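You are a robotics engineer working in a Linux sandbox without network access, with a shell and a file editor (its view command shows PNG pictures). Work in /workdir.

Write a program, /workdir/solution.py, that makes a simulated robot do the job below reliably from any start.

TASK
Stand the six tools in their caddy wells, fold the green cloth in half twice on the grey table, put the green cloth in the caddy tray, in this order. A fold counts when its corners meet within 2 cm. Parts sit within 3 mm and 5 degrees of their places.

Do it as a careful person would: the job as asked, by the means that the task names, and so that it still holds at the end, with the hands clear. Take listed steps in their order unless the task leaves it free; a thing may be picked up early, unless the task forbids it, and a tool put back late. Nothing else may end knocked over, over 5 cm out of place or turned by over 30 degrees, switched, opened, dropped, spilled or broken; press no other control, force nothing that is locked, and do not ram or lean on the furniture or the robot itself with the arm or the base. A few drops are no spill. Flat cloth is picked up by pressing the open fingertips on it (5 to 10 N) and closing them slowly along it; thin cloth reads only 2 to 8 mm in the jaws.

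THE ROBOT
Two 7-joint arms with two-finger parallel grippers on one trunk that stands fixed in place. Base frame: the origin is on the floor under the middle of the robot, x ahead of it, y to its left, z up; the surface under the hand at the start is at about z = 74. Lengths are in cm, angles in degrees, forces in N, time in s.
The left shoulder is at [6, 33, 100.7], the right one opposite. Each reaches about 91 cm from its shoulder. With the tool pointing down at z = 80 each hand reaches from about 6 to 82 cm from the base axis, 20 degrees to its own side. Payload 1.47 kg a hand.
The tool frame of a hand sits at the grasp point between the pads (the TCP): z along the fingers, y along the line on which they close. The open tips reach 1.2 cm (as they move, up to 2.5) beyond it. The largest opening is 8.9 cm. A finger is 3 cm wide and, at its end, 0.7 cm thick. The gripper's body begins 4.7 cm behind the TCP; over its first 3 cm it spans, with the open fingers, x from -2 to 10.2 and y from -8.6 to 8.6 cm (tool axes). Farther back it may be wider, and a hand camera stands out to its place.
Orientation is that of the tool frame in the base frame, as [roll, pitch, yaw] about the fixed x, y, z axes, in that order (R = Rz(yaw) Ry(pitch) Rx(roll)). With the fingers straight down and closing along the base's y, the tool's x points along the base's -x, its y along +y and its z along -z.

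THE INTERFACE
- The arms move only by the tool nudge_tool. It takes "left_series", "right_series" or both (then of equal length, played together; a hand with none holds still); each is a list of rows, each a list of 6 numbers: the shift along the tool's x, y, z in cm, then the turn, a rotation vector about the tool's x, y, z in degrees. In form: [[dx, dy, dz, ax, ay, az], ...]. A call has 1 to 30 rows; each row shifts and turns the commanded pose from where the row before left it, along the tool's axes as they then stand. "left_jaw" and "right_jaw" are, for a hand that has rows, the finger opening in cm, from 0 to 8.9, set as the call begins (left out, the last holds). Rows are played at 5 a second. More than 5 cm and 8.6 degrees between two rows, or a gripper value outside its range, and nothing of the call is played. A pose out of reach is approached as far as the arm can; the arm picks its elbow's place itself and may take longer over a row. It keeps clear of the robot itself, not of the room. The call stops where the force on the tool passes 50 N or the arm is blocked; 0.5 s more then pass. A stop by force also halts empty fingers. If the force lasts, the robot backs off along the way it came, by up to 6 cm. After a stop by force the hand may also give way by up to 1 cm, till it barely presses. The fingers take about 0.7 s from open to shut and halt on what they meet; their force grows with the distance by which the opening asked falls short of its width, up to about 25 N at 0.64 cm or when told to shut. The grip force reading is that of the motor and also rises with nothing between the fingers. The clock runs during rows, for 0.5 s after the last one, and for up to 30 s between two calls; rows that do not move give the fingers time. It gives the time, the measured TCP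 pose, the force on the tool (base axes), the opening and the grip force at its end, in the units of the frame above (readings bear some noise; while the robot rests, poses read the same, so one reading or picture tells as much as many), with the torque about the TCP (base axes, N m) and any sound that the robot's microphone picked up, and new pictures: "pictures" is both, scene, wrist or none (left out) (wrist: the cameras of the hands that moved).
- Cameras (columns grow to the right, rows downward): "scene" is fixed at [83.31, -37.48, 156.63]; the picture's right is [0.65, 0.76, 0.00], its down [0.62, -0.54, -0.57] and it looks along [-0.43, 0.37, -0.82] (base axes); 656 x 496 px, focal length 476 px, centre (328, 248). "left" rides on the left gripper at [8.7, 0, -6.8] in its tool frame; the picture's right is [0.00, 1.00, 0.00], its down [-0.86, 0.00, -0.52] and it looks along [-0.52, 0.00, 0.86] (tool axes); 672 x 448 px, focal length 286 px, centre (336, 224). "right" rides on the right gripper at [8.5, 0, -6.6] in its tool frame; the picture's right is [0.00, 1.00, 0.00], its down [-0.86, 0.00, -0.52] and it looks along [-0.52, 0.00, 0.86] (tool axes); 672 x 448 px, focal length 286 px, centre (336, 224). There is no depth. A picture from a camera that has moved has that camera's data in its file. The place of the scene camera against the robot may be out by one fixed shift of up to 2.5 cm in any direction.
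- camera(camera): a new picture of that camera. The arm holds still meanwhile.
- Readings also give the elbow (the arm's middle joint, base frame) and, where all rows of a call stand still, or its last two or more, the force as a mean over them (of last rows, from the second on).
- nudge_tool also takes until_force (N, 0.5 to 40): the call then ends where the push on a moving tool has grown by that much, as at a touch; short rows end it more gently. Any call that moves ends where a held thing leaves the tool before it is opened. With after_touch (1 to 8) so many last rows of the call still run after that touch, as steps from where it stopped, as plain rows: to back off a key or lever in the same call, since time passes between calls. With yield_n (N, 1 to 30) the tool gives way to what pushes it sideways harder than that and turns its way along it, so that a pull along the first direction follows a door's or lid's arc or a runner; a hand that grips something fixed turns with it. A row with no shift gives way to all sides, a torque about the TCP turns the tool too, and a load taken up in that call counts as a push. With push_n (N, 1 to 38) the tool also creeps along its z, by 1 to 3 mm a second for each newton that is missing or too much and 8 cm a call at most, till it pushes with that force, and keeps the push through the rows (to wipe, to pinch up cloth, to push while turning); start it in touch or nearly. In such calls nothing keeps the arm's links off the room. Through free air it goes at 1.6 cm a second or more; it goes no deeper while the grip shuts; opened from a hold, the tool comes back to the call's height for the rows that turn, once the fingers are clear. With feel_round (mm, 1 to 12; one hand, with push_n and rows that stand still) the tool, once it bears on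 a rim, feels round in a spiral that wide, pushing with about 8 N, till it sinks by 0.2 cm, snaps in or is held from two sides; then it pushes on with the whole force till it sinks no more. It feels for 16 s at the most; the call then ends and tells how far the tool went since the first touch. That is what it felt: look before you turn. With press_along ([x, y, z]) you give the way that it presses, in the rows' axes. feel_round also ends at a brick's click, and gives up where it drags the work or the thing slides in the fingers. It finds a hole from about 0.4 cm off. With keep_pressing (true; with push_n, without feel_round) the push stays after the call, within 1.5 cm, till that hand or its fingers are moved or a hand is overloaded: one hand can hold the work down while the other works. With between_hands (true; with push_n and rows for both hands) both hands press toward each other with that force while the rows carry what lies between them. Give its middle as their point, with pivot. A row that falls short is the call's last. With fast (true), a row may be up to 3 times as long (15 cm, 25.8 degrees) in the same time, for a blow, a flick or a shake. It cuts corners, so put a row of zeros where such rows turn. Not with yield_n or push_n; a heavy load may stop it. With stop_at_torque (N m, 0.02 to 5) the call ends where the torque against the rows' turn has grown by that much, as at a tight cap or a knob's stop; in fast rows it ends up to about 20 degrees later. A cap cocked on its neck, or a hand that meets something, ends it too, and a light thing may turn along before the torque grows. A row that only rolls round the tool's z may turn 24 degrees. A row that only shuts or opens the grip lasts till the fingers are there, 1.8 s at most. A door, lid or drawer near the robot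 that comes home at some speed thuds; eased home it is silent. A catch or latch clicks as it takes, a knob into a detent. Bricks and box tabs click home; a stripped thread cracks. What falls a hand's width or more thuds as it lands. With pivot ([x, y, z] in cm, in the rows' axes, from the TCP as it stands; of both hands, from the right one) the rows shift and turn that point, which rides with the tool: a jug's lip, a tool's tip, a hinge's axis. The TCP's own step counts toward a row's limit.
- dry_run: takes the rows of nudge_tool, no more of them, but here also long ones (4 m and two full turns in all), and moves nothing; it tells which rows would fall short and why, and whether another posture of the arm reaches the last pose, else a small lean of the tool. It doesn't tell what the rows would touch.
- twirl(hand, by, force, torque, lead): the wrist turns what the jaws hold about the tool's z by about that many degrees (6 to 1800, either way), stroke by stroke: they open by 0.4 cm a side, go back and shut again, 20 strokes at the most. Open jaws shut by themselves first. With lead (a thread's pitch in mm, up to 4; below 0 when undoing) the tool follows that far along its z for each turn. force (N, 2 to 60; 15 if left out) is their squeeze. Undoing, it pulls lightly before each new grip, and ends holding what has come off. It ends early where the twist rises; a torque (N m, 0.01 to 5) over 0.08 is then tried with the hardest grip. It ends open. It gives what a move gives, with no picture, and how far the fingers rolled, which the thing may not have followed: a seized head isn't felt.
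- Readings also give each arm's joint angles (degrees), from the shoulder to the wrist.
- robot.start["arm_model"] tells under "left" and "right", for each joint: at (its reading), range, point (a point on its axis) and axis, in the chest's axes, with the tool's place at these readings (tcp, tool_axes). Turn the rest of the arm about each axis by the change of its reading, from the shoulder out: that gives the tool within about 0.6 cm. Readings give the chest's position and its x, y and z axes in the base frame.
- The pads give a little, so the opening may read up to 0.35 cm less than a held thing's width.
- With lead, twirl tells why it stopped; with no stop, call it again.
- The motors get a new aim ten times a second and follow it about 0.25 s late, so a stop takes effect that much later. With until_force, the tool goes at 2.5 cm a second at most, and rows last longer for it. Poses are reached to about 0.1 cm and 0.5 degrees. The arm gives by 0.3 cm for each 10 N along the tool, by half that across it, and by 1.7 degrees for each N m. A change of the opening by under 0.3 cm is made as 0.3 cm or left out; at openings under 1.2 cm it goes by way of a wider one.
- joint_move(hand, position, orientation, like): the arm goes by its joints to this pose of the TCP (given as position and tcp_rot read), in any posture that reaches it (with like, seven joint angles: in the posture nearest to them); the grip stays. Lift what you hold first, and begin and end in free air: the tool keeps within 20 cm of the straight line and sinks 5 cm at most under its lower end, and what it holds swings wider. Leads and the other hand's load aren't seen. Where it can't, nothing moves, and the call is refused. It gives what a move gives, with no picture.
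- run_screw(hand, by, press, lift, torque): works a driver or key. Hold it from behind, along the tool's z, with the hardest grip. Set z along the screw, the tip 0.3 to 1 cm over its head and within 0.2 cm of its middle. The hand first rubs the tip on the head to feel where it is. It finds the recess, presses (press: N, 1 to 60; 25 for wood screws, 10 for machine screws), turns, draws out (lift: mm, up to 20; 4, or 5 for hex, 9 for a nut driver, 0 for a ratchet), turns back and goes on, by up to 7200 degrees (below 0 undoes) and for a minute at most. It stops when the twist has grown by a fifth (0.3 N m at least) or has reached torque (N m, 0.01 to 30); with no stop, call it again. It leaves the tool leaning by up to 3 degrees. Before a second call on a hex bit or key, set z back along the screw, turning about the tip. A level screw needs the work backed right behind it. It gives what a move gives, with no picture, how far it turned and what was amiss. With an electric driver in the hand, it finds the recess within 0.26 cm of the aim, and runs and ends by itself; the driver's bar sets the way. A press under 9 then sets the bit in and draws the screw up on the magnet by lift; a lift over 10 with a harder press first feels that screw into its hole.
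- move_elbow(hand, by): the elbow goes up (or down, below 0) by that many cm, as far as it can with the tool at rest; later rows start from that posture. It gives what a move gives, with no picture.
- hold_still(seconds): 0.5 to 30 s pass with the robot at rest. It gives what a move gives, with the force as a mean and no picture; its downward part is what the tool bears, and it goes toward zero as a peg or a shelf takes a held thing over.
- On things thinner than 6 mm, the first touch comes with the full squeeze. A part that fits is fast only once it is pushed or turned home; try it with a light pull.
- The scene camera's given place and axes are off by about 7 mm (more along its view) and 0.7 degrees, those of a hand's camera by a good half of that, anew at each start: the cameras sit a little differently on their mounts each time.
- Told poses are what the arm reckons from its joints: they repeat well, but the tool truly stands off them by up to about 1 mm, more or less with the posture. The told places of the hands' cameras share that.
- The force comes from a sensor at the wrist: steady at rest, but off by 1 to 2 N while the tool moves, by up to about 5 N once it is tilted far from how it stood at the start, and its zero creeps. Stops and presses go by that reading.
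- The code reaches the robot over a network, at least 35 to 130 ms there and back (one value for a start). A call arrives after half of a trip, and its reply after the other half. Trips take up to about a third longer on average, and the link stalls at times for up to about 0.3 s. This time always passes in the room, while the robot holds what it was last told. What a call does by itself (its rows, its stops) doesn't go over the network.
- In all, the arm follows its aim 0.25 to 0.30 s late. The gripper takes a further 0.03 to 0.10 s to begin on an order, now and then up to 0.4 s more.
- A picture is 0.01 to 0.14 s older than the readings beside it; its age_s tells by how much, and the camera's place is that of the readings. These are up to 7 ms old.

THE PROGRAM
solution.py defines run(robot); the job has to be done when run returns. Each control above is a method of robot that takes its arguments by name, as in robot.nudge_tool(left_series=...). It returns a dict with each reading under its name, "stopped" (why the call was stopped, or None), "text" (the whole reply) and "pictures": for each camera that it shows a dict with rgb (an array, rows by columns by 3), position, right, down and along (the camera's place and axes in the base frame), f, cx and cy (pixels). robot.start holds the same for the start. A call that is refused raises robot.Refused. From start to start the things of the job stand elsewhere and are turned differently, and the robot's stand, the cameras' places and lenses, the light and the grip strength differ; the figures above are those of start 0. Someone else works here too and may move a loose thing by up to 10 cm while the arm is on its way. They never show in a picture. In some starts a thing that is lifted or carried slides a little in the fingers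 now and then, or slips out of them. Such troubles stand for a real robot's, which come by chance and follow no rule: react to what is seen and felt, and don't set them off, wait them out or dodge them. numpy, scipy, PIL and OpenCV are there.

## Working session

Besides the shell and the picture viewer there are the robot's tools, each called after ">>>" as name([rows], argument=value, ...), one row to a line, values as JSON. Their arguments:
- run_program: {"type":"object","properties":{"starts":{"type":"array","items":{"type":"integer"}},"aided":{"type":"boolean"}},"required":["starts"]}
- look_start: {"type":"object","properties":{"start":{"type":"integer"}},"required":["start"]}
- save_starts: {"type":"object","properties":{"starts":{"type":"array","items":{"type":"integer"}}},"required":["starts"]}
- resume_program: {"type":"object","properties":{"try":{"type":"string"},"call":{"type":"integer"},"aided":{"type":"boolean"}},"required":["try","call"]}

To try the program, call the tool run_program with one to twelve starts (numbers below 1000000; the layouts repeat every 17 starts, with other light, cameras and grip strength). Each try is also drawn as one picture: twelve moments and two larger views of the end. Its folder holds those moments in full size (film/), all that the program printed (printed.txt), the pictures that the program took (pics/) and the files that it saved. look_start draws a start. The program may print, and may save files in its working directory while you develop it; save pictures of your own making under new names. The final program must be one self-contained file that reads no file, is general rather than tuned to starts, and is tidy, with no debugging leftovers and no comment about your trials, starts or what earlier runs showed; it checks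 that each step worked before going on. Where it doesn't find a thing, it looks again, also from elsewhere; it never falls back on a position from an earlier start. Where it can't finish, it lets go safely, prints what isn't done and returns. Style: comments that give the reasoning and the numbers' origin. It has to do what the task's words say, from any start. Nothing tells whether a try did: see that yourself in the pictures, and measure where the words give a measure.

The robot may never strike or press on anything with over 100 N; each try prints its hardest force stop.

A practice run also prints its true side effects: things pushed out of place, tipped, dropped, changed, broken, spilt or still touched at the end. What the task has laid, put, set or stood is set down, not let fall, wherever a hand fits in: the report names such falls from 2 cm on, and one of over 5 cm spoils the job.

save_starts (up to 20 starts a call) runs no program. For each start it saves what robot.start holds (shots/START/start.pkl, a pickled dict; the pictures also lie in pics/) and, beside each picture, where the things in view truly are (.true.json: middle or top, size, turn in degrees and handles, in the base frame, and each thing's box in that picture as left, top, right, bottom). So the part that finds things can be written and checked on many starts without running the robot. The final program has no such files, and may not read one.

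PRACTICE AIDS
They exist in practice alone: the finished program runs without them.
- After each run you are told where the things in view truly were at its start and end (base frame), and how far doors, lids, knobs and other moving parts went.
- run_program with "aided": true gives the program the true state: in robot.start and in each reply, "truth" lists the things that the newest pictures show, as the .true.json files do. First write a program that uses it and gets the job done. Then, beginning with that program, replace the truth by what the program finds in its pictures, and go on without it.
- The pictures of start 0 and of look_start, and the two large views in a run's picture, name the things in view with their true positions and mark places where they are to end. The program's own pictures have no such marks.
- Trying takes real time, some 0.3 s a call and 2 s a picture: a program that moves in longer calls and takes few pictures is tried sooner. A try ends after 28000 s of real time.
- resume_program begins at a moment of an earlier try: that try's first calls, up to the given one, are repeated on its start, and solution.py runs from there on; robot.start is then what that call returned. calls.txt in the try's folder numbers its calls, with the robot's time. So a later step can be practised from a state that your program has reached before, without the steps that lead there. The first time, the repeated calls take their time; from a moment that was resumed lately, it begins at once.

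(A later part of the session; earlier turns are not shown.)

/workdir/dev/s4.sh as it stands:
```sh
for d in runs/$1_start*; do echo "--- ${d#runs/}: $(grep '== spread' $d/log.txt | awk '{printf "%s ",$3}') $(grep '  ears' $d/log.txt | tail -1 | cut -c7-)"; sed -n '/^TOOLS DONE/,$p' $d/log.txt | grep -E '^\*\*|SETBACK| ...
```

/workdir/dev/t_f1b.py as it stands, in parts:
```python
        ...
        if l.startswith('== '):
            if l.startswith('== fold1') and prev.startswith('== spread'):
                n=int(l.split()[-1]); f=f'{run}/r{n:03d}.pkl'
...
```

```bash
cd /workdir && for d in runs/050_start*; do echo "--- $d"; grep -E "^(==|\*\* sides|STRETCH|SETBACK|  EAR|END|DONE|   flaw|  GRIP)" $d/log.txt | cut -c1-150 | awk '{printf "%s ; ", $0} END {print ""}' | sed -e 's/== spread/\n S/g' -e 's/== fold/\n F/g' | cut -c1-220 ; done | head -220
```

```text
--- runs/050_start111

 S 223 8 ;   GRIP 3.5 6 0.23 0.23 ; STRETCH 23.682869966174138 0.23 0.23 1 tips  ; 
 S 735 29 ;   GRIP 3.5 6 0.23 0.21 ; STRETCH 23.12041052676111 0.23 0.21 1 tips  ; 
 S 791 47 ;   GRIP 3.2 6 0.36 0.23 ; STRETCH 19.49515717261305 0.23 0.23 -1 side  ; 
 S 966 66 ;    flaw [31.43 30.44 31.14 29.76] [0.3  0.16 0.27 0.13] 0.9 ;   GRIP 3.2 6 0.23 0.23 ; STRETCH 20.96717960636465 0.23 0.23 1 side  ; 
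 S 981 85 ;    flaw [31.7  31.34 31.43 30.84] [0.33 0.48 0.35 0.38] 1.1 ;   GRIP 4.5 8 0.31 0.29 ; 
 F1 496 [16.01 31.73  0.47] MEET [0.2, 0.3, 31.3, 31.4, 31.4, 31.5] [-17.72  34.19] 105 ; ** sides 1 [32.26 16.01 30.84 15.78] [0.38 0.33 0.16 0.23] [-0.1 -0.1  0.1] [-0.1 -0.1  0.3] ; 
 F1 489 [15.83 31.24  0.31] MEET [0.2, 0.3, 30.9, 30.9, 31.0, 31.0] [-17.53  53.53] 116 ; ** sides 1 [31.83 15.97 30.91 15.73] [0.43 0.53 0.4  0.19] [-0.  -0.1  0.2] [-0.1  0.   0.3] ; 
 F2 250 [16.1  15.87  0.5 ] MEET [0.2, 2.7, 2.9, 4.1, 6.7, 6.9] [-24.5   49.68] 128 ; ** sides 2 [15.58 15.74 16.29 15.92] [0.36 0.36 0.35 0.16] [ 2.2 -6.4  0.3] [ 1.2 -2.4  0.3] [-0.1  0.1  0.2] max 6.9 ; 
 S 254 136 ;   GRIP 3.5 6 0.6 0.21 ; STRETCH 15.917080685224073 0.47 0.21 1 tips  ; 
 S 670 156 ;   GRIP 3.5 6 0.21 0.0 ;   GRIP 4.5 10 0.83 ; STRETCH 33.93558077407997 0.21 0.29 -1 tips  ; 
 S 585 181 ; 
 S 594 188 ;   GRIP 3.2 6 0.39 0.65 ; STRETCH 22.974914544677425 0.23 0.36 -1 side  ; 
 S 588 207 ;   GRIP 3.2 6 0.36 0.31 ; STRETCH 21.963957531940096 0.29 0.31 -1 side  ; END time ; 
--- runs/050_start115

 S 233 8 ;   GRIP 3.5 6 0.0 0.24 ;   GRIP 4.5 10 0.44 ; STRETCH 27.107982161890437 0.4 0.2 1 tips  ; 
 S 565 35 ; 
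 S 666 43 ;   GRIP 3.2 6 0.24 0.32 ; STRETCH 20.941189666844917 0.24 0.24 1 side  ; 
 S 979 62 ;    flaw [30.55 31.67 31.54 30.84] [0.2  0.34 0.44 0.26] 0.9 ;   GRIP 3.2 6 0.24 0.24 ; STRETCH 20.979086619957283 0.24 0.24 -1 side  ; 
 S 980 81 ;    flaw [31.25 30.72 31.66 31.49] [0.38 0.13 0.5  0.48] 1.1 ;   GRIP 4.5 8 0.92 0.36 ; 
 F1 499 [16.07 31.94  0.94] MEET [1.8, 1.9, 30.5, 31.6, 31.7, 32.8] [-14.14  35.66] 101 ; ** sides 1 [33.04 14.33 31.39 16.35] [1.22 0.57 0.04 0.05] [ 1.3 -1.2  0. ] [-1.5  1.1  0.2] ; 
 F1 487 [15.97 31.46  1.02] MEET [1.7, 2.0, 30.0, 31.0, 31.1, 32.2] [-12.73  57.79] 114 ; ** sides 1 [32.1  14.31 31.4  16.23] [1.31 0.91 0.24 0.06] [ 1.2 -1.2  0.4] [-1.6  1.1  0.2] ; 
 F2 264 [16.57 16.62  1.03] MEET [1.2, 1.5, 1.9, 2.0, 2.7, 2.9] [-20.74  54.25] 126 ; ** sides 2 [16.79 16.79 16.12 14.97] [0.56 1.22 0.49 0.49] [ 0.2 -0.8  0.9] [-1.4  0.2  0.5] [1.1 1.6 0.2] max 2.9 ; 
 S 262 134 ;   GRIP 3.5 6 0.96 0.52 ; STRETCH 14.817258147923468 0.96 0.28 1 tips  ; 
 S 345 153 ; 
 S 365 161 ;   GRIP 3.5 6 0.24 0.64 ; STRETCH 29.064298784157916 0.24 0.24 -1 tips  ; 
 S 367 179 ;   GRIP 3.5 6 0.6 0.24 ; STRETCH 31.32621999618834 0.2 0.24 -1 tips  ; 
 S 436 199 ;   GRIP 3.2 6 0.48 0.36 ; STRETCH 19.865922017039374 0.2 0.32 1 side  ; 
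 S 904 220 ;   GRIP 3.2 6 0.28 0.24 ; STRETCH 20.980913657314744 0.28 0.24 -1 side  ; END time ; 
--- runs/050_start118

 S 193 8 ;   GRIP 3.5 6 0.24 0.61 ; STRETCH 22.86396808473314 0.24 0.32 1 tips  ; 
 S 789 28 ;   GRIP 3.5 6 0.24 0.61 ; STRETCH 39.342428171621826 0.24 0.24 -1 tips  ; 
 S 491 48 ;   GRIP 3.2 6 0.24 0.19 ; STRETCH 20.950978157799717 0.24 0.19 1 side  ; 
 S 934 67 ;    flaw [31.1  31.14 30.53 29.22] [0.41 0.35 0.27 0.88] 0.9 ;   GRIP 3.2 6 0.24 0.24 ; STRETCH 20.87355939721549 0.24 0.24 -1 side  ; 
 S 984 86 ;    flaw [31.28 30.89 31.7  31.62] [0.23 0.21 0.36 0.51] 1.1 ;   GRIP 4.5 8 0.24 0.24 ; 
 F1 501 [16.33 31.73  0.8 ] MEET [0.5, 1.2, 30.6, 30.9, 31.6, 31.9] [32.06 25.78] 106 ; ** sides 1 [32.67 15.81 30.71 15.78] [0.11 0.61 0.14 0.18] [-0.3 -1.   0.5] [-0.4 -0.3  0.2] ; 
 F1 498 [16.17 31.42  0.64] MEET [0.6, 1.3, 30.4, 30.8, 31.3, 31.7] [58.27 35.87] 117 ; ** sides 1 [31.89 15.95 30.92 15.7 ] [0.03 0.61 0.17 0.15] [-0.3 -0.9  0.9] [-0.4 -0.4  0.2] ; 
 F2 258 [16.23 16.09  0.5 ] MEET [0.5, 0.5, 0.8, 0.8, 0.9, 0.9] [53.09 42.11] 129 ; ** sides 2 [16.16 15.98 16.07 16.08] [0.71 0.25 0.37 0.19] [0.  0.3 0.9] [0.4 0.3 0.2] [-0.4  0.3  0.1] max 0.9 ; 
 S 259 137 ;   GRIP 3.5 6 0.51 0.51 ; STRETCH 15.14613857853189 0.51 0.4 1 tips  ; 
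 S 396 156 ; 
 S 489 163 ;   GRIP 3.2 6 0.4 0.35 ; STRETCH 21.072695374049548 0.4 0.35 -1 side  ; 
 S 500 182 ;   GRIP 3.2 6 0.56 0.32 ; STRETCH 21.135320012839266 0.51 0.32 -1 side  ; 
 S 499 201 ;   GRIP 3.2 6 0.29 0.24 ; STRETCH 20.894427209592315 0.29 0.24 1 side  ; 
 S 984 220 ;    flaw [31.68 31.46 31.19 30.88] [0.32 0.45 0.3  0.2 ] 1.1 ;   GRIP 4.5 8 0.24 0.32 ; 
 F1 504 [15.94 31.91  0.48] MEET [0.7, 1.3, 30.8, 31.2, 31.4, 31.7] [32.41 25.37] 240 ; ** sides 1 [31.79 15.74 31.83 15.89] [0.32 0.42 0.42 0.17] [-1.1 -0.5  0.4] [-0.3  0.4  0.5] ; 
 F1 497 [15.97 31.52  0.45] MEET [0.7, 1.3, 30.8, 31.2, 31.3, 31.7] [56.52 34.44] 247 ; ** sides 1 [31.86 15.8  31.13 15.87] [0.37 0.49 0.43 0.15] [-1.  -0.5  0.7] [-0.3  0.4  0.5] ; 
 F2 264 [16.13 16.53  0.49] MEET [0.7, 1.0, 1.6, 1.9, 2.2, 2.7] [50.99 41.01] 259 ; ** sides 2 [16.65 16.05 16.31 16.25] [0.14 0.87 0.04 0.41] [-1.1 -0.5  1. ] [-1.5 -1.4  0.8] [0.5 0.3 0.4] max 2.7 ; END folded ; 
--- runs/050_start119

 S 259 8 ;   GRIP 3.5 6 0.16 0.28 ;   GRIP 4.5 10 0.24 ; STRETCH 30.888505323794725 0.24 0.28 -1 tips  ; 
 S 530 35 ;   GRIP 3.2 6 0.08 0.28 ;   GRIP 4.2 8 0.28 ; STRETCH 21.117292474163303 0.28 0.28 1 side  ; 
 S 969 63 ;    flaw [30.62 31.68 31.77 30.82] [0.35 0.75 0.25 0.27] 0.9 ;   GRIP 4.5 8 0.32 0.24 ; 
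 F1 502 [16.13 31.79  0.61] MEET [0.6, 1.1, 30.7, 31.2, 31.5, 32.0] [42.99  4.31] 83 ; ** sides 1 [32.53 16.16 31.23 15.79] [0.63 0.54 0.38 0.3 ] [-0.2 -0.8  0.7] [-0.4 -0.5  0. ] ; 
 F1 495 [16.01 31.43  0.47] MEET [0.7, 1.5, 30.7, 31.1, 31.2, 31.6] [68.81 -3.44] 94 ; ** sides 1 [31.55 16.19 31.23 15.72] [0.63 0.4  0.33 0.28] [-0.1 -0.4  1.4] [-0.5 -0.5  0. ] ; 
 F2 253 [16.08 16.17  0.91] MEET [0.6, 1.5, 1.7, 1.9, 2.6, 2.7] [68.19  5.27] 106 ; ** sides 2 [15.32 15.75 16.34 16.31] [0.39 0.26 0.21 0.36] [-1.5 -0.   2.3] [-0.8 -1.   0.8] [-0.4  0.5  0. ] max 2.7 ; 
 S 255 114 ;   GRIP 3.5 6 0.28 0.28 ; STRETCH 15.129270218527104 0.32 0.24 1 tips  ; 
 S 333 132 ;   GRIP 3.5 6 0.64 0.12 ;   GRIP 4.5 10 0.56 ; STRETCH 24.90474532556729 0.24 0.36 1 tips  ; 
 S 476 156 ;   GRIP 3.5 6 0.84 0.24 ; SETBACK the cloth slipped out ; 
 S 238 169 ;   GRIP 3.5 6 0.4 0.32 ; STRETCH 20.894063285289462 0.36 0.32 1 tips  ; 
 S 250 187 ;   GRIP 3.5 6 0.32 0.6 ; STRETCH 26.898218168515978 0.28 0.28 1 tips  ; 
 S 454 206 ;   GRIP 3.5 6 0.68 0.24 ; STRETCH 27.882299431892065 0.24 0.24 1 tips  ; END time ; 
--- runs/050_start123

 S 207 8 ;   GRIP 3.5 6 0.24 0.24 ; STRETCH 21.55075903132309 0.24 0.24 1 tips  ; 
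 S 769 27 ; 
 S 846 34 ; 
 S 869 41 ;   GRIP 3.2 6 0.32 0.24 ; STRETCH 20.939372416638506 0.28 0.24 -1 side  ; 
 S 986 60 ;    flaw [31.56 30.51 31.74 31.64] [0.26 0.29 0.38 0.39] 0.9 ;   GRIP 3.2 6 0.24 0.08 ;   GRIP 4.2 8 0.24 ; STRETCH 22.324239262591675 0.24 0.24 -1 side  ; 
 S 986 86 ;    flaw [29.65 31.73 31.81 31.35] [0.22 0.27 0.42 0.48] 1.1 ;   GRIP 3.2 6 0.4 0.24 ; STRETCH 21.004459664025457 0.24 0.24 1 side  ; 
 S 979 105 ;    flaw [31.07 30.89 30.52 31.33] [0.1  0.31 3.71 0.42] 1.3 ;   GRIP 3.2 6 0.28 0.24 ; STRETCH 20.92305471745771 0.28 0.24 -1 side  ; 
 S 971 124 ;   EAR 1.7828575722293662 [ 57.21 -53.61] [] ; 
 S 976 132 ;   EAR 1.5671054640026718 [ 57.73 -54.22] [np.float64(1.7828575722293662)] ;   GRIP 3.2 6 0.24 0.28 ; SETBACK the cloth slipped out ; 
 S 260 148 ;   GRIP 3.5 6 0.4 0.64 ; STRETCH 25.553871878459482 0.4 0.2 1 tips  ; 
 S 523 167 ; 
 S 558 174 ;   GRIP 3.2 6 0.24 0.36 ; SETBACK stopped in row 14 (left hand): the held thing left the tool; the commanded pose is now the measured one ; 
 S 264 188 ;   GRIP 3.5 6 0.36 0.44 ; STRETCH 21.36860926424433 0.24 0.4 1 tips  ; 
 S 531 206 ;   GRIP 3.2 6 0.48 0.24 ; STRETCH 19.944845821218237 0.44 0.24 -1 side  ; END time ; 
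--- runs/050_start128

 S 223 8 ;   GRIP 3.5 6 0.32 0.29 ; STRETCH 24.292650186564135 0.32 0.29 1 tips  ; 
 S 529 28 ;   GRIP 3.5 6 0.45 0.0 ;   GRIP 4.5 10 0.35 ; STRETCH 24.057518242108035 0.35 0.24 1 tips  ; 
 S 528 52 ;   GRIP 3.2 6 0.45 0.4 ; STRETCH 19.772321975937363 0.35 0.24 -1 side  ; 
 S 974 71 ;    flaw [30.97 31.06 31.54 31.25] [0.44 0.56 0.1  0.39] 0.9 ;   GRIP 4.5 8 0.24 0.45 ; 
 F1 519 [16.86 32.19  1.48] MEET [1.7, 3.3, 29.6, 30.9, 31.3, 32.6] [-18.29  33.9 ] 91 ; ** sides 1 [33.33 16.69 31.32 15.74] [0.79 1.66 0.33 0.16] [-3.  -1.4  0. ] [ 0.  -1.7  0. ] ; 
 F1 502 [16.75 31.08  1.2 ] MEET [1.7, 3.4, 29.4, 30.0, 31.1, 31.7] [-17.37  53.2 ] 104 ; ** sides 1 [31.61 16.84 31.   15.53] [0.78 0.39 0.79 0.14] [-2.9 -0.5  1.6] [ 0.  -1.7  0. ] ; SETBACK the fingers didn't get all 
 F1 500 [16.68 31.06  1.16] MEET [1.7, 3.7, 29.4, 29.6, 31.1, 31.3] [-17.38  53.18] 116 ; ** sides 1 [31.31 16.87 31.1  15.53] [0.81 0.17 1.01 0.12] [-3.   0.3  2.1] [ 0.  -1.7  0. ] ; 
 F2 263 [16.36 16.89  1.29] MEET [1.7, 3.3, 3.4, 3.8, 3.8, 4.1] [-24.55  49.03] 128 ; ** sides 2 [15.67 18.19 17.66 17.1 ] [0.99 2.15 0.89 0.24] [-2.  -1.8  2.7] [ 0.7 -3.3  0.4] [-1.7 -0.   0. ] max 4.1 ; 
 S 263 136 ;   GRIP 3.5 6 0.29 0.67 ; STRETCH 15.675060653426799 0.29 0.48 1 tips  ; 
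 S 356 155 ; 
 S 421 162 ;   GRIP 3.2 6 0.51 0.4 ; STRETCH 22.354072115070593 0.24 0.35 1 side  ; 
 S 549 181 ; 
 S 553 188 ;   GRIP 3.5 6 0.32 0.35 ; STRETCH 26.299974551080716 0.32 0.32 1 tips  ; 
 S 401 206 ;   GRIP 3.5 6 0.19 0.0 ;   GRIP 4.5 10 0.35 ; STRETCH 27.904360529507056 0.19 0.32 1 tips  ; END time ; 
--- runs/050_start131

 S 203 8 ;   GRIP 3.5 6 0.0 0.24 ;   GRIP 4.5 10 0.0 ;   GRIP 6 12 0.28 ; STRETCH 29.48064520561357 0.24 0.24 -1 tips  ; 
 S 699 40 ; 
 S 718 47 ;   GRIP 3.2 6 0.32 0.24 ; STRETCH 20.8490403710145 0.16 0.24 1 side  ; 
 S 970 66 ;    flaw [31.62 31.06 30.99 30.52] [0.48 0.25 0.41 0.26] 0.9 ;   GRIP 3.2 6 0.2 0.24 ; STRETCH 20.981251565398264 0.2 0.24 -1 side  ; 
 S 968 85 ;    flaw [29.76 30.91 31.95 28.5 ] [0.83 0.33 0.37 0.21] 1.1 ;   GRIP 3.2 6 0.24 0.24 ; STRETCH 20.974806768953947 0.24 0.24 1 side  ; 
 S 982 104 ;    flaw [31.12 31.29 31.7  30.36] [0.38 0.48 0.36 0.23] 1.3 ;   GRIP 4.5 8 0.24 0.24 ; 
 F1 504 [15.96 32.11  0.69] MEET [1.0, 1.0, 30.6, 31.4, 31.4, 32.2] [ -4.39 -36.71] 124 ; ** sides 1 [32.6  16.13 31.41 15.7 ] [0.46 0.68 0.23 0.59] [-0.2 -0.8  0.6] [ 0.4 -0.8  0.4] ; 
 F1 485 [15.86 31.03  0.66] MEET [0.9, 1.9, 30.3, 30.6, 31.0, 31.3] [-15.12 -58.07] 135 ; ** sides 1 [30.9  15.98 30.51 15.73] [0.48 0.47 0.73 0.51] [-0.1  0.4  1.9] [ 0.4 -0.7  0.4] ; 
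 F2 257 [16.38 16.12  0.73] MEET [0.9, 1.9, 2.7, 4.9, 5.3, 5.6] [ -6.66 -59.64] 147 ; ** sides 2 [15.95 16.57 16.75 16.53] [0.93 0.15 0.48 0.11] [-2.1 -0.1  1.7] [-0.4 -5.3  0.6] [-0.7 -0.4  0.4] max 5.6 ; 
 S 260 155 ;   GRIP 3.5 6 0.28 0.68 ; STRETCH 15.481845249495409 0.24 0.6 1 tips  ; 
 S 356 174 ;   GRIP 3.2 6 0.28 0.44 ; STRETCH 22.321775492119983 0.24 0.4 -1 side  ; 
 S 464 195 ;   GRIP 3.2 6 0.28 0.32 ; STRETCH 21.0533249234141 0.28 0.24 1 side  ; 
 S 943 214 ;    flaw [28.84 30.36 31.13 30.48] [0.26 0.36 0.63 0.04] 1.2999999999999998 ;   GRIP 3.2 6 0.16 0.24 ;   GRIP 4.2 8 0.28 ; STRETCH 22.32846368572112 0.28 0.24 -1 side  ; END time ; 
--- runs/050_start132

 S 232 8 ;   GRIP 3.5 6 0.0 0.26 ;   GRIP 4.5 10 0.2 ; STRETCH 27.647882151263854 0.2 0.26 1 tips  ; 
 S 807 34 ;   GRIP 3.2 6 0.23 0.2 ; STRETCH 20.908962013283034 0.23 0.2 -1 side  ; 
 S 979 53 ;    flaw [31.15 31.03 31.31 31.74] [0.27 0.37 0.31 0.42] 0.9 ;   GRIP 4.5 8 0.36 0.23 ; 
 F1 496 [15.85 31.64  0.87] MEET [0.8, 1.0, 30.9, 31.3, 31.6, 32.0] [-15.97  34.77] 73 ; ** sides 1 [32.02 16.36 31.61 15.91] [0.13 0.51 0.47 0.12] [-0.9  0.5  0.1] [0.  0.7 0.4] ; 
 F1 486 [15.79 31.19  0.96] MEET [0.9, 1.1, 30.4, 31.0, 31.2, 31.8] [-12.73  57.08] 86 ; ** sides 1 [31.38 16.01 31.29 15.95] [0.27 0.78 0.04 0.2 ] [-0.8  0.6  0.5] [0.  0.8 0.4] ; 
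 F2 251 [16.15 15.85  0.42] MEET [0.9, 0.9, 1.2, 1.5, 1.6, 1.8] [-20.21  53.89] 98 ; ** sides 2 [15.97 16.27 15.79 15.64] [0.22 0.64 0.49 0.26] [-0.2 -1.2  0.8] [-0.9 -0.6  0.6] [ 0.8 -0.1  0.3] max 1.8 ; 
 S 255 106 ;   GRIP 3.5 6 0.43 0.4 ; STRETCH 15.253693435747156 0.23 0.4 1 tips  ; 
 S 378 125 ;   GRIP 3.2 6 0.23 0.23 ; STRETCH 26.435552929178602 0.2 0.23 -1 side  ; 
 S 578 144 ;   GRIP 3.2 6 0.26 0.26 ; STRETCH 20.891603058293253 0.26 0.26 1 side  ; 
 S 984 163 ;    flaw [30.83 31.49 31.59 30.1 ] [0.04 0.29 0.21 0.15] 0.8999999999999999 ;   GRIP 3.2 6 0.23 0.23 ; STRETCH 20.823387356330226 0.23 0.23 -1 side  ; 
 S 987 182 ;    flaw [30.93 31.19 31.99 31.18] [0.07 0.58 0.18 0.49] 1.0999999999999999 ;   GRIP 4.5 8 0.26 0.23 ; 
 F1 510 [16.33 32.06  0.72] MEET [1.5, 3.1, 30.0, 31.3, 31.5, 32.7] [-16.71  34.92] 202 ; ** sides 1 [33.09 17.24 31.22 15.67] [0.32 1.67 0.32 0.14] [2.9 1.2 0.4] [-0.4  1.4  0.2] ; 
 F1 497 [16.33 31.3   0.79] MEET [1.6, 3.0, 29.7, 30.9, 31.2, 32.3] [-13.11  57.91] 211 ; ** sides 1 [31.83 17.15 31.15 15.57] [0.34 1.12 0.22 0.21] [-2.8 -1.1  0.4] [-0.5  1.5  0.2] ; 
 F2 259 [16.29 16.28  1.21] MEET [0.9, 0.9, 1.6, 2.1, 2.9, 3.3] [-21.17  54.51] 223 ; ** sides 2 [16.74 15.78 16.18 16.06] [0.33 1.31 0.16 0.18] [2.5 2.2 0.4] [1.7 2.3 0.1] [1.  1.9 0. ] max 3.3 ; END folded ; 
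--- runs/050_start135

 S 193 8 ;   GRIP 3.5 6 0.25 0.28 ; STRETCH 23.157048624241966 0.25 0.28 1 tips  ; 
 S 771 28 ;   GRIP 3.5 6 0.25 0.12 ;   GRIP 4.5 10 0.65 ; STRETCH 24.916454776253715 0.25 0.25 1 tips  ; 
 S 758 52 ;   GRIP 3.2 6 0.35 0.4 ; STRETCH 20.906842630365794 0.33 0.25 -1 side  ; 
 S 986 71 ;    flaw [31.41 30.48 31.31 31.64] [0.3  0.12 0.1  0.3 ] 0.9 ;   GRIP 3.2 6 0.25 0.25 ; STRETCH 20.957369422312325 0.25 0.25 1 side  ; 
 S 977 90 ;    flaw [31.67 30.69 31.15 30.98] [0.26 0.4  0.15 0.21] 1.1 ;   GRIP 4.5 8 0.25 0.33 ; 
 F1 500 [15.87 31.67  0.38] MEET [1.0, 1.6, 30.4, 30.8, 31.1, 31.5] [31.46 25.07] 110 ; ** sides 1 [31.7  15.59 31.73 16.19] [0.24 0.38 0.18 0.3 ] [ 0.2 -0.7  1.4] [-0.1  0.4  0.9] ; 
 F1 494 [15.94 31.36  0.55] MEET [1.0, 2.2, 30.5, 30.9, 31.0, 31.3] [57.01 35.42] 121 ; ** sides 1 [31.16 15.84 31.26 16.19] [0.25 0.35 0.29 0.27] [ 0.2 -0.3  2.2] [-0.1  0.5  0.9] ; 
 F2 254 [16.09 16.11  0.51] MEET [0.6, 1.0, 1.1, 5.3, 5.4, 5.4] [51.63 41.62] 133 ; ** sides 2 [16.25 16.19 15.92 15.54] [0.59 0.85 0.11 0.21] [ 0.1 -0.1  1.1] [0.5 0.2 0.8] [ 1.8 -5.1  0.3] max 5.4 ; 
 S 256 141 ;   GRIP 3.5 6 0.6 0.75 ; STRETCH 15.010488920693358 0.6 0.68 1 tips  ; 
 S 419 160 ;   GRIP 3.2 6 0.45 0.33 ; STRETCH 23.20040373544288 0.4 0.33 -1 side  ; 
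 S 490 179 ;   GRIP 3.2 6 0.55 0.25 ; STRETCH 21.163138324663166 0.53 0.25 1 side  ; 
 S 436 198 ;   GRIP 3.2 6 0.35 0.65 ; STRETCH 23.012479603077853 0.33 0.33 -1 side  ; 
 S 454 217 ;   GRIP 3.2 6 0.47 0.47 ; STRETCH 20.113454833492955 0.45 0.35 -1 side  ; END time ; 
--- runs/050_start145

 S 223 8 ;   GRIP 3.5 6 0.44 0.24 ; STRETCH 23.633729031354417 0.41 0.24 1 tips  ; 
 S 517 28 ;   GRIP 3.5 6 0.32 0.0 ;   GRIP 4.5 10 0.27 ; STRETCH 27.193049677767817 0.32 0.27 1 tips  ; 
 S 448 52 ;   GRIP 3.5 6 0.24 0.53 ; STRETCH 25.30422602769247 0.24 0.24 1 tips  ; 
 S 877 70 ;   GRIP 3.2 6 0.24 0.24 ; STRETCH 20.940477951387713 0.24 0.24 -1 side  ; 
 S 994 89 ;    flaw [30.99 30.9  31.8  31.87] [0.28 0.09 0.01 0.41] 0.9 ;   GRIP 4.5 8 0.56 0.68 ; 
 F1 507 [16.08 32.06  0.98] MEET [0.6, 1.3, 31.2, 31.7, 31.8, 32.3] [-17.83  34.22] 109 ; ** sides 1 [32.31 15.57 31.95 15.75] [0.11 0.81 1.53 0.51] [-1.1 -0.6  0. ] [ 0.  -0.5  0.3] ; 
 F1 497 [16.05 31.43  0.73] MEET [0.6, 1.3, 31.1, 31.4, 31.6, 31.9] [-17.65  53.26] 120 ; ** sides 1 [31.38 15.55 31.56 15.65] [0.09 0.18 1.36 0.51] [-1.  -0.3  0.8] [-0.  -0.5  0.3] ; 
 F2 255 [16.45 15.84  0.99] MEET [0.7, 1.3, 1.9, 5.1, 5.3, 5.4] [-25.14  49.02] 132 ; ** sides 2 [15.45 16.56 16.05 16.48] [1.76 0.62 0.45 0.22] [-1.4 -0.7  1.1] [ 0.6 -5.2  0.4] [-0.6  0.   0.3] max 5.4 ; 
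 S 257 140 ;   GRIP 3.5 6 0.27 0.77 ; STRETCH 15.087330794405858 0.27 0.68 1 tips  ; 
 S 358 159 ; 
 S 381 167 ;   GRIP 3.5 6 0.24 0.77 ; STRETCH 24.71208083768161 0.24 0.24 1 tips  ; 
 S 773 187 ;   GRIP 3.2 6 0.24 0.44 ; STRETCH 21.13244292979231 0.24 0.15 -1 side  ; 
 S 878 206 ;   GRIP 3.2 6 0.24 0.24 ; STRETCH 21.020476608687193 0.24 0.24 -1 side  ; END time ; 
--- runs/050_start149

 S 231 8 ; SETBACK the cloth isn't where it was ; 
 S 222 11 ;   GRIP 3.5 6 0.0 0.71 ;   GRIP 4.5 10 0.27 ; STRETCH 18.648237029946955 0.27 0.27 1 tips  ; 
 S 579 38 ; 
 S 672 45 ;   GRIP 3.5 6 0.2 0.24 ; STRETCH 39.862101757382 0.2 0.24 -1 tips  ; 
 S 528 64 ; 
 S 532 71 ;   GRIP 3.2 6 0.31 0.24 ; STRETCH 21.041824871093425 0.27 0.24 1 side  ; 
 S 891 92 ;   GRIP 3.5 6 0.65 0.24 ; STRETCH 23.877024738577695 0.41 0.24 1 tips  ; 
 S 724 110 ;   GRIP 3.2 6 0.17 0.17 ;   GRIP 4.2 8 0.51 0.92 ; STRETCH 19.988768582552538 0.27 0.92 -1 side  ; 
 S 904 136 ;   GRIP 3.2 6 0.27 0.37 ; STRETCH 19.63073023513157 0.27 0.24 1 side  ; 
 S 985 155 ;    flaw [30.87 31.64 31.65 30.83] [0.17 0.28 0.27 0.25] 0.9 ;   GRIP 4.5 8 0.99 0.99 ; 
 F1 515 [16.26 32.21  0.61] MEET [1.7, 2.3, 30.6, 30.8, 31.6, 31.9] [-15.64  34.72] 175 ; ** sides 1 [32.68 16.2  31.57 16.14] [0.21 0.95 0.03 0.12] [1.9 0.2 1.3] [1.3 1.  0.6] ; 
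 F1 505 [16.16 31.66  0.59] MEET [1.6, 2.2, 30.4, 30.9, 31.2, 31.8] [-12.18  56.69] 188 ; ** sides 1 [32.06 16.19 31.19 15.96] [0.26 1.1  0.09 0.06] [1.9 0.6 1. ] [1.2 0.9 0.4] ; 
 F2 263 [15.8  17.3   1.03] MEET [0.5, 1.7, 2.2, 3.0, 3.2, 4.0] [-23.51  52.69] 200 ; ** sides 2 [17.39 14.91 16.89 15.74] [0.2  0.92 0.08 0.71] [ 1.  -1.7  0.9] [ 0.9 -1.3  0.6] [-0.9 -3.9  0.2] max 4.0 ; END folded ; 
--- runs/050_start152

 S 194 8 ;   GRIP 3.5 6 0.27 0.59 ; STRETCH 23.368364777910884 0.24 0.41 1 tips  ; 
 S 808 29 ;   GRIP 3.2 6 0.32 0.11 ;   GRIP 4.2 8 0.27 ; STRETCH 22.75127725476146 0.27 0.27 1 side  ; 
 S 784 55 ;   GRIP 3.5 6 0.41 0.65 ; STRETCH 33.40517217465332 0.41 0.24 -1 tips  ; 
 S 542 73 ;   GRIP 3.2 6 0.24 0.27 ; STRETCH 20.981989112896844 0.24 0.27 1 side  ; 
 S 939 92 ;   GRIP 3.2 6 0.27 0.49 ; STRETCH 20.924504884230323 0.27 0.24 1 side  ; 
 S 986 111 ;    flaw [30.8  31.76 31.22 30.49] [0.48 0.43 0.09 0.09] 1.1 ;   GRIP 4.5 8 0.41 0.24 ; 
 F1 515 [16.54 32.22  0.91] MEET [1.4, 2.9, 29.5, 30.8, 31.3, 32.6] [31.82 25.82] 131 ; ** sides 1 [32.92 15.98 31.42 17.15] [1.61 0.36 0.31 0.24] [-0.3 -1.3  0.4] [-1.6  1.8  1.7] ; 
 F1 495 [16.46 31.16  1.  ] MEET [2.0, 2.9, 29.4, 30.6, 31.2, 32.3] [58.09 35.71] 142 ; ** sides 1 [31.69 15.87 30.26 17.15] [1.85 0.29 0.88 0.21] [-0.3 -1.1  1.6] [-1.7  1.7  1.6] ; 
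 F2 270 [16.75 16.63  1.08] MEET [1.6, 2.0, 2.9, 3.0, 3.4, 3.8] [52.41 42.35] 154 ; ** sides 2 [16.51 17.62 16.47 16.26] [1.04 1.57 0.25 0.07] [1.9 1.6 1.6] [-0.9  1.1  0.7] [ 0.9 -1.8  0.1] max 3.8 ; END folded ; 
```

```bash
cd /workdir && bash dev/s4.sh 049 | cut -c1-260; bash dev/s4.sh 048 | cut -c1-260 | head -70
```

```text
--- 049_start102: 259 531 952 992 989   A0.4/0.6 B0.2/0.4 C1.0/0.5 D1.3/0.7
aim1 -0.5 -0.2 | sides 1 [32.67 15.45 31.48 16.05] [0.36 0.79 0.28 0.5] [-0.8 -0.7 0.4] [-1.3 -0.9 0.7]
edge 23.50 | sides 1 [31.41 15.51 30.79 16.06] [0.36 0.39 0.3 0.54] [-0.8 0.1 1.8] [-1.3 -1. 0.7]
over 2.08 0.50 | gripped 2 0.28 max 31.4  200 | sides 2 [15.78 16.61 16.13 15.84] [0.38 0.94 0.46 0.36] [-1.2 0.2 1.4] [-1. 1.3 0.3] [-1.6 1. 0.3] max 1.9
sides 2 [15.55 16.41 15.99 15.98] [0.49 0.94 0.39 0.47] [-0.1 -1.1 1.4] [-0.3 -0.4 0.1] [1.1 -1.2 0.1] max 1.8
over 3.01 2.50 | gripped 4 0.71 max 2.0  220 | lifted 0.43 max 2.1  222 | elbow 0.43 max 2.1  224 | over 0.43 max 2.0  227 | laid 0.43 max 1.9  229 | sides 2 [15.6 15.63 16.49 16.57] [0.44 0.05 0.69 0.17] [0.1 -0.5 1.] [-0.8 0.4 0.7] [-0.4 0.9 0.5] max 1.5
DONE 607.9
--- 049_start103: 185 558 562 986   A0.8/0.6 B0.5/0.5 C0.2/0.2 D0.5/0.5
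aim1 0.1 0.0 | sides 1 [32.61 16.22 31.33 15.78] [0.69 0.33 0.27 0.22] [-0.4 0.8 0.5] [-0.2 0.8 0.8]
edge 18.53 | sides 1 [31.8 16.04 30.95 15.77] [0.68 0.34 0.03 0.23] [-0.3 1. 0.] [-0.4 0.9 0.7]
over 1.81 0.50 | gripped 2 0.29 max 32.0  177 | sides 2 [16.02 16.82 15.91 14.82] [0.16 0.57 0.28 0.08] [1.1 -0.4 0.5] [2. 0.2 0.2] [1.1 -0. 0.] max 2.0
sides 2 [15.92 16.56 16. 13.91] [0.08 0.8 0.26 0.05] [-0.1 -0.2 1.3] [0.7 0.4 0.7] [-1.1 0. 0.1] max 2.0
over 2.78 0.99 | gripped 4 0.48 max 2.1  197 | lifted 0.38 max 2.1  199 | elbow 0.38 max 2.1  201 | over 0.38 max 2.1  203 | laid 0.38 max 2.1  205 | sides 2 [16.78 14.91 16.51 16.36] [0.51 0.39 0.12 0.11] [0.7 0. 0.9] [-1.4 1.6 0.5] [-1.6 1. 0.5] max 2.7
DONE 525.1
--- 049_start104: 240 543 954 982   A0.7/0.8 B0.6/0.2 C0.5/0.3 D0.3/0.1
aim1 0.0 0.4 | sides 1 [32.28 16.07 30.51 15.77] [0.51 0.43 0.34 0.08] [0.1 -0.3 0.9] [-0.1 0.3 0.1]
edge 18.5 | sides 1 [31.96 16.11 29.93 15.72] [0.5 0.6 0.2 0.09] [0.2 -0.2 0.9] [-0.1 0.3 0.1]
over 1.34 4.49 | sides 1 [31.79 16.09 29.9 15.71] [0.53 0.54 0.19 0.09] [0.2 -0.2 1.] [-0.1 0.3 0.1]
over 1.58 4.00 | gripped 2 0.28 max 31.7  192 | sides 2 [15.68 16.02 16. 15.22] [0.2 0.47 0.29 0.25] [-0.5 -0.5 1.1] [0.3 0.2 0.1] [-0.6 -0.5 0.] max 1.4
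sides 2 [15.73 16.35 16.12 15.42] [0.51 0.49 0.35 0.2] [-0.4 -0. 1.3] [-0.6 -0.3 0.2] [0.1 0.2 0.1] max 1.3
over 2.13 7.99 | sides 2 [15.97 16.2 16.15 15.58] [0.54 0.52 0.34 0.19] [-0.2 0.2 1.6] [-0.6 -0.1 0.4] [0.1 0.1 0.2] max 1.6
over 2.54 0.99 | gripped 4 0.48 max 0.7  219 | lifted 0.44 max 0.6  221 | elbow 0.44 max 0.6  223 | over 0.44 max 0.6  226 | laid 0.44 max 0.7  228 | sides 2 [15.59 17.53 16.73 15.9] [0.06 0.39 2.24 0.06] [-0.9 0.4 0.2] [-1.4 0.3 0.2] [0.4 0.1 0.1] max 1.8
DONE 578.7
--- 049_start105: 242 550 549 970 939 934 994   A0.4/0.4 B0.1/0.2 C0.5/0.2 D0.4/0.3
aim1 -0.1 -0.2 | sides 1 [32.22 15.85 31.49 15.9] [0.34 0.09 0.05 0.13] [-1.3 -0. 0.5] [-0.3 -0.7 0.3]
edge 18.54 | sides 1 [32.07 15.79 30.54 15.94] [0.38 0.3 0.12 0.14] [-1.3 0. 0.8] [-0.3 -0.3 0.3]
over 1.79 1.49 | gripped 2 0.28 max 31.8  227 | sides 2 [16.52 16.21 16.05 16.25] [0.48 0.29 0.37 0.21] [-0.2 -0.4 0.7] [-0.6 0.7 0.4] [-0.4 0.3 0.2] max 1.2
sides 2 [16.34 16.22 16.01 16.18] [0.37 0.61 0.39 0.27] [-0.3 -0.3 1.3] [-0.4 0.4 0.5] [-0.5 0.9 0.5] max 1.4
over 2.92 1.49 | gripped 4 0.53 max 1.2  247 | lifted 0.44 max 1.1  249 | elbow 0.44 max 1.1  251 | over 0.44 max 1.2  254 | laid 0.44 max 1.2  256 | sides 2 [16.1 17.26 14.22 16.26] [0.32 0.13 0.76 0.76] [1.2 -1. 1.4] [0.5 -0.3 0.8] [-0.3 0. 0.6] max 2.1
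DONE 638.8
--- 049_start106: 206 763 844 896 985 984 496 502 464 224 328 344 219 223 270 295 242   A0.7/0.4 B0.5/0.1 C0.1/0.3 D0.4/0.4
aim1 0.3 -0.0 | sides 1 [32.2 16.13 31.44 15.92] [0.31 0.38 0.1 0.21] [-0.3 0.2 0.1] [0.4 0.4 0.2]
edge 23.43 | sides 1 [32.27 17.48 27.4 15.96] [0.31 1.35 1.25 0.23] [-0.1 0.3 0.1] [0.4 0.5 0.2]
over 2.15 15.5 | sides 1 [30.85 13.51 24.65 16.03] [0.35 1.08 0.68 0.31] [-0. 0.4 0.1] [0.4 0.5 0.2]
over 2.32 14.00 | SETBACK the cloth slipped out
END time
--- 049_start107: 231 499 960   A0.7/0.5 B0.7/0.5 C0.3/0.0 D0.8/0.5
aim1 0.1 0.6 | sides 1 [32.47 16.18 31.23 16.01] [0.29 0.59 0.45 0.23] [-0.1 -0.8 0.2] [-0.4 -0.7 0.3]
edge 18.49 | sides 1 [31.26 16.12 29.96 15.9] [0.28 0.78 0.03 0.28] [-0. -0.1 1.] [-0.3 -0.7 0.3]
over 2.02 1.99 | gripped 2 0.29 max 32.1  172 | sides 2 [15.81 16.17 16.25 16.16] [1.02 0.19 0.21 0.18] [-1.1 0.3 0.9] [-0.6 0.2 0.4] [-0.7 0.3 0.2] max 1.4
sides 2 [15.91 15.78 16.32 16.15] [1. 0.12 0.22 0.2] [-1. 0.5 0.9] [-0.7 0.3 0.6] [-0.7 0.3 0.2] max 1.4
over 2.66 1.49 | gripped 4 0.48 max 1.4  192 | lifted 0.44 max 1.1  194 | elbow 0.44 max 1.1  196 | over 0.44 max 1.1  199 | laid 0.44 max 1.1  201 | sides 2 [16.71 15.82 16.22 16.29] [0.99 0.2 0.06 0.27] [-0.1 -0.1 0.2] [0.5 -0.9 0.2] [0.5 -0.8 0.] max 1.0
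DONE 524.6
--- 049_start109: 216 468 821 978   A0.3/0.5 B0.2/0.4 C0.6/0.3 D0.1/0.0
aim1 -0.1 0.1 | sides 1 [32.49 15.6 31.42 15.81] [0.43 0.4 0.14 0.13] [-0.2 -0.8 0.1] [-0.2 -0.1 0.1]
edge 18.54 | sides 1 [31.66 15.74 30.79 15.75] [0.44 0.68 0.04 0.17] [-0. -0.5 0.6] [-0.2 -0.1 0.1]
over 1.65 0.50 | gripped 2 0.27 max 31.8  183 | sides 2 [16.51 16.26 15.86 16.13] [0.96 0.36 0.21 0.26] [-0.3 0.4 1.1] [0.1 0.5 1.] [-0.1 0. 0.1] max 1.2
sides 2 [16.41 15.92 15.77 16.11] [0.97 0.2 0.11 0.15] [-0.3 0.6 1.4] [0.1 0.6 1.2] [-0.1 0.1 0.2] max 1.5
over 2.66 0.99 | gripped 4 0.48 max 1.1  203 | lifted 0.44 max 0.8  205 | elbow 0.44 max 0.8  207 | over 0.44 max 1.1  210 | laid 0.44 max 1.0  212 | sides 2 [15.76 17.64 17.34 15.99] [0.09 0.16 1.67 0.34] [2.2 -1.4 1.1] [1.7 -0.9 0.6] [0.5 -0.4 0.2] max 2.8
DONE 559.9
--- 049_start111: 223 550 639 957 952 972 974 960 945   A0.1/0.3 B0.8/0.2 C1.2/0.9 D1.9/1.2
aim1 -0.8 -1.2 | sides 1 [32.31 15.75 30.98 15.62] [0.65 0.43 0.26 0.31] [1. -2. 0.5] [1.3 -0.4 0.2]
edge 18.51 | sides 1 [32.25 15.91 30.4 15.66] [0.76 0.78 0.24 0.38] [0.9 -1.6 0.9] [1.4 -0.6 0.2]
over 1.81 1.49 | gripped 2 0.31 max 32.2  277 | sides 2 [16.5 16.38 16.11 14.74] [0.3 0.4 0.52 0.87] [-1.2 -0.2 1.4] [0.9 -1.1 0.5] [-0.6 -1.6 0.2] max 2.5
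sides 2 [16.53 16.11 15.95 14.35] [0.19 0.44 0.41 0.54] [-1.3 0.2 1.6] [1.2 -0.8 1.] [-0.6 -1.4 0.6] max 2.7
over 2.94 0.99 | gripped 4 0.68 max 2.8  297 | lifted 0.39 max 2.7  299 | elbow 0.39 max 2.7  301 | over 0.39 max 2.8  304 | laid 0.39 max 2.7  306 | sides 2 [15.97 16.61 16.34 15.75] [0.08 0.47 0.42 0.38] [-0.6 -0.4 1.4] [2.2 -1.3 0.5] [-0.7 -1.1 0.2] max 3.0
DONE 788.4
--- 049_start114: 203 567 973   A0.4/0.6 B0.2/0.3 C0.8/0.1 D0.6/0.4
aim1 -0.1 -0.3 | sides 1 [32.41 16.28 30.74 15.9] [0.35 0.92 0.15 0.11] [-1.1 -0.9 0.5] [-0.3 -0.6 0.3]
edge 23.44 | sides 1 [31.42 16.23 30.01 15.9] [0.32 0.44 0.3 0.11] [-1. -0.4 1.3] [-0.3 -0.6 0.3]
over 2.05 5.00 | gripped 2 0.29 max 32.1  167 | sides 2 [16.17 15.94 16. 15.67] [0.43 0.68 0.49 0.12] [-0.7 -0.2 0.9] [-0.7 0.1 0.3] [-0.3 0.5 0.2] max 1.2
sides 2 [16.19 15.88 16.02 15.84] [0.56 0.64 0.41 0.06] [-0.8 -0.2 1.2] [-0.8 0.1 0.4] [-0.4 0.4 0.3] max 1.4
over 2.89 1.49 | gripped 4 0.48 max 1.0  187 | lifted 0.43 max 0.9  189 | elbow 0.43 max 0.8  191 | over 0.43 max 0.9  193 | laid 0.43 max 0.9  195 | sides 2 [15.97 16.33 15.97 16.28] [0.39 0.36 0.73 0.29] [0.9 -1.4 0.9] [0.6 -0.2 0.6] [-0.3 -0.6 0.6] max 1.9
DONE 494.6
--- 049_start115: 233 526 435 833 973 981 983 968 970   A0.4/0.2 B0.3/0.5 C0.3/0.6 D2.3/1.3
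aim1 0.5 0.2 | sides 1 [32.6 16.19 30.83 15.73] [0.59 0.6 0.29 0.16] [-0.1 0.7 0.1] [1.1 2.6 0.2]
edge 18.49 | sides 1 [31.47 16.06 30.93 15.63] [0.57 0.56 0.19 0.17] [-0. -0.5 0.3] [1.2 2.7 0.2]
over 1.60 1.49 | gripped 2 0.32 max 32.4  277 | sides 2 [16.3 16.97 15.97 15.84] [1.15 0.48 0.41 0.06] [0.4 0.4 1.6] [-0.6 0.5 1.5] [2.5 -1.1 0.2] max 3.8
sides 2 [16.37 16.66 16.04 15.91] [1.16 0.32 0.27 0.11] [0.5 0.6 1.8] [-0.5 0.8 1.8] [2.5 -1. 0.7] max 3.7
over 2.56 0.49 | gripped 4 0.48 max 3.5  297 | lifted 0.44 max 3.4  299 | elbow 0.44 max 3.4  301 | over 0.4 max 3.2  304 | laid 0.4 max 3.2  306 | sides 2 [15.76 16.29 16.05 15.85] [0.22 0.3 0.22 0.17] [-0.9 1.3 1.] [-2.4 1.3 0.8] [-2.8 1.3 0.] max 3.1
DONE 781.0
--- 049_start116: 260 625 984   A0.7/0.5 B0.8/0.3 C0.3/0.1 D0.7/0.4
aim1 0.1 0.5 | sides 1 [32.14 16.29 31.63 16.05] [0.39 0.54 0.26 0.23] [-0.2 -0.7 0.4] [-0.5 -0.3 0.4]
edge 23.51 | sides 1 [30.93 16.11 29.09 16.03] [0.33 0.34 0.77 0.16] [-0.2 -0.1 1.3] [-0.5 -0.4 0.4]
over 1.99 5.00 | gripped 2 0.88 max 32.1  168 | SETBACK the fingers didn't get all layers flat
sides 1 [30.82 15.97 28.63 16.03] [0.32 0.27 0.23 0.2] [-0.3 0.5 1.8] [-0.5 -0.4 0.4]
over 2.11 4.49 | gripped 2 0.33 max 31.1  178 | sides 2 [15.92 15.81 15.91 16.66] [0.82 0.13 0.28 0.09] [-2. 0.2 1.5] [-0.4 0.5 0.2] [-2. 0.4 0.] max 2.5
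sides 2 [16.01 15.69 16.01 16.72] [0.94 0.06 0.13 0.09] [-1.8 0.3 2.1] [-0.4 0.6 0.4] [-1.8 0.5 0.1] max 2.8
over 2.51 1.49 | gripped 4 0.45 max 2.4  198 | lifted 0.4 max 2.2  200 | elbow 0.4 max 2.2  202 | over 0.4 max 1.9  205 | laid 0.4 max 1.8  207 | sides 2 [16.07 16.08 16.27 16.24] [0.2 0.55 0.31 0.19] [-0.5 -0.7 1.5] [0.3 0.1 0.2] [-0.7 -0.2 0.2] max 1.7
DONE 543.8
--- 049_start118: 193 787 836 974 953 940 990 970 936 990   A0.1/0.0 B0.3/0.4 C0.3/0.4 D2.3/1.2
aim1 0.9 -0.0 | sides 1 [32.25 15.99 31.44 16.11] [0.56 0.68 0.11 0.03] [0.6 0.6 0.] [-3.3 -1. 0.2]
edge 23.56 | sides 1 [32.02 16.36 28.21 16.3] [0.44 0.88 0.82 0.07] [-0.5 -0.2 0.7] [-3.3 -1.1 0.2]
over 2.04 8.99 | gripped 2 0.61 max 31.2  283 | SETBACK the fingers didn't get all layers flat
sides 1 [32.2 16.21 28.05 16.21] [0.47 1.01 0.57 0.04] [-0.5 -0.1 0.6] [-3.3 -1.1 0.2]
over 2.00 9.50 | gripped 2 0.29 max 31.1  293 | sides 2 [16.28 16.22 16.03 15.33] [0.02 0.73 0.12 0.16] [-0.5 2.9 0.9] [-0.5 3.2 0.8] [-0.7 3.1 0.1] max 3.4
sides 2 [16.44 16.19 16.09 15.59] [0.13 0.8 0.12 0.18] [0.5 0.1 1.] [0.2 0.2 0.8] [0.8 -3. 0.4] max 3.3
over 2.45 0.49 | gripped 4 0.45 max 3.4  314 | lifted 0.45 max 3.4  316 | elbow 0.45 max 3.4  318 | over 0.4 max 3.7  321 | laid 0.4 max 3.7  323 | sides 2 [16.49 15.9 16.39 15.84] [0.03 0.39 0.11 0.42] [0.5 2.6 1.1] [-0.2 2.6 1.1] [-1. 3.2 0.6] max 3.4
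DONE 804.4
--- 048_start0:  
```

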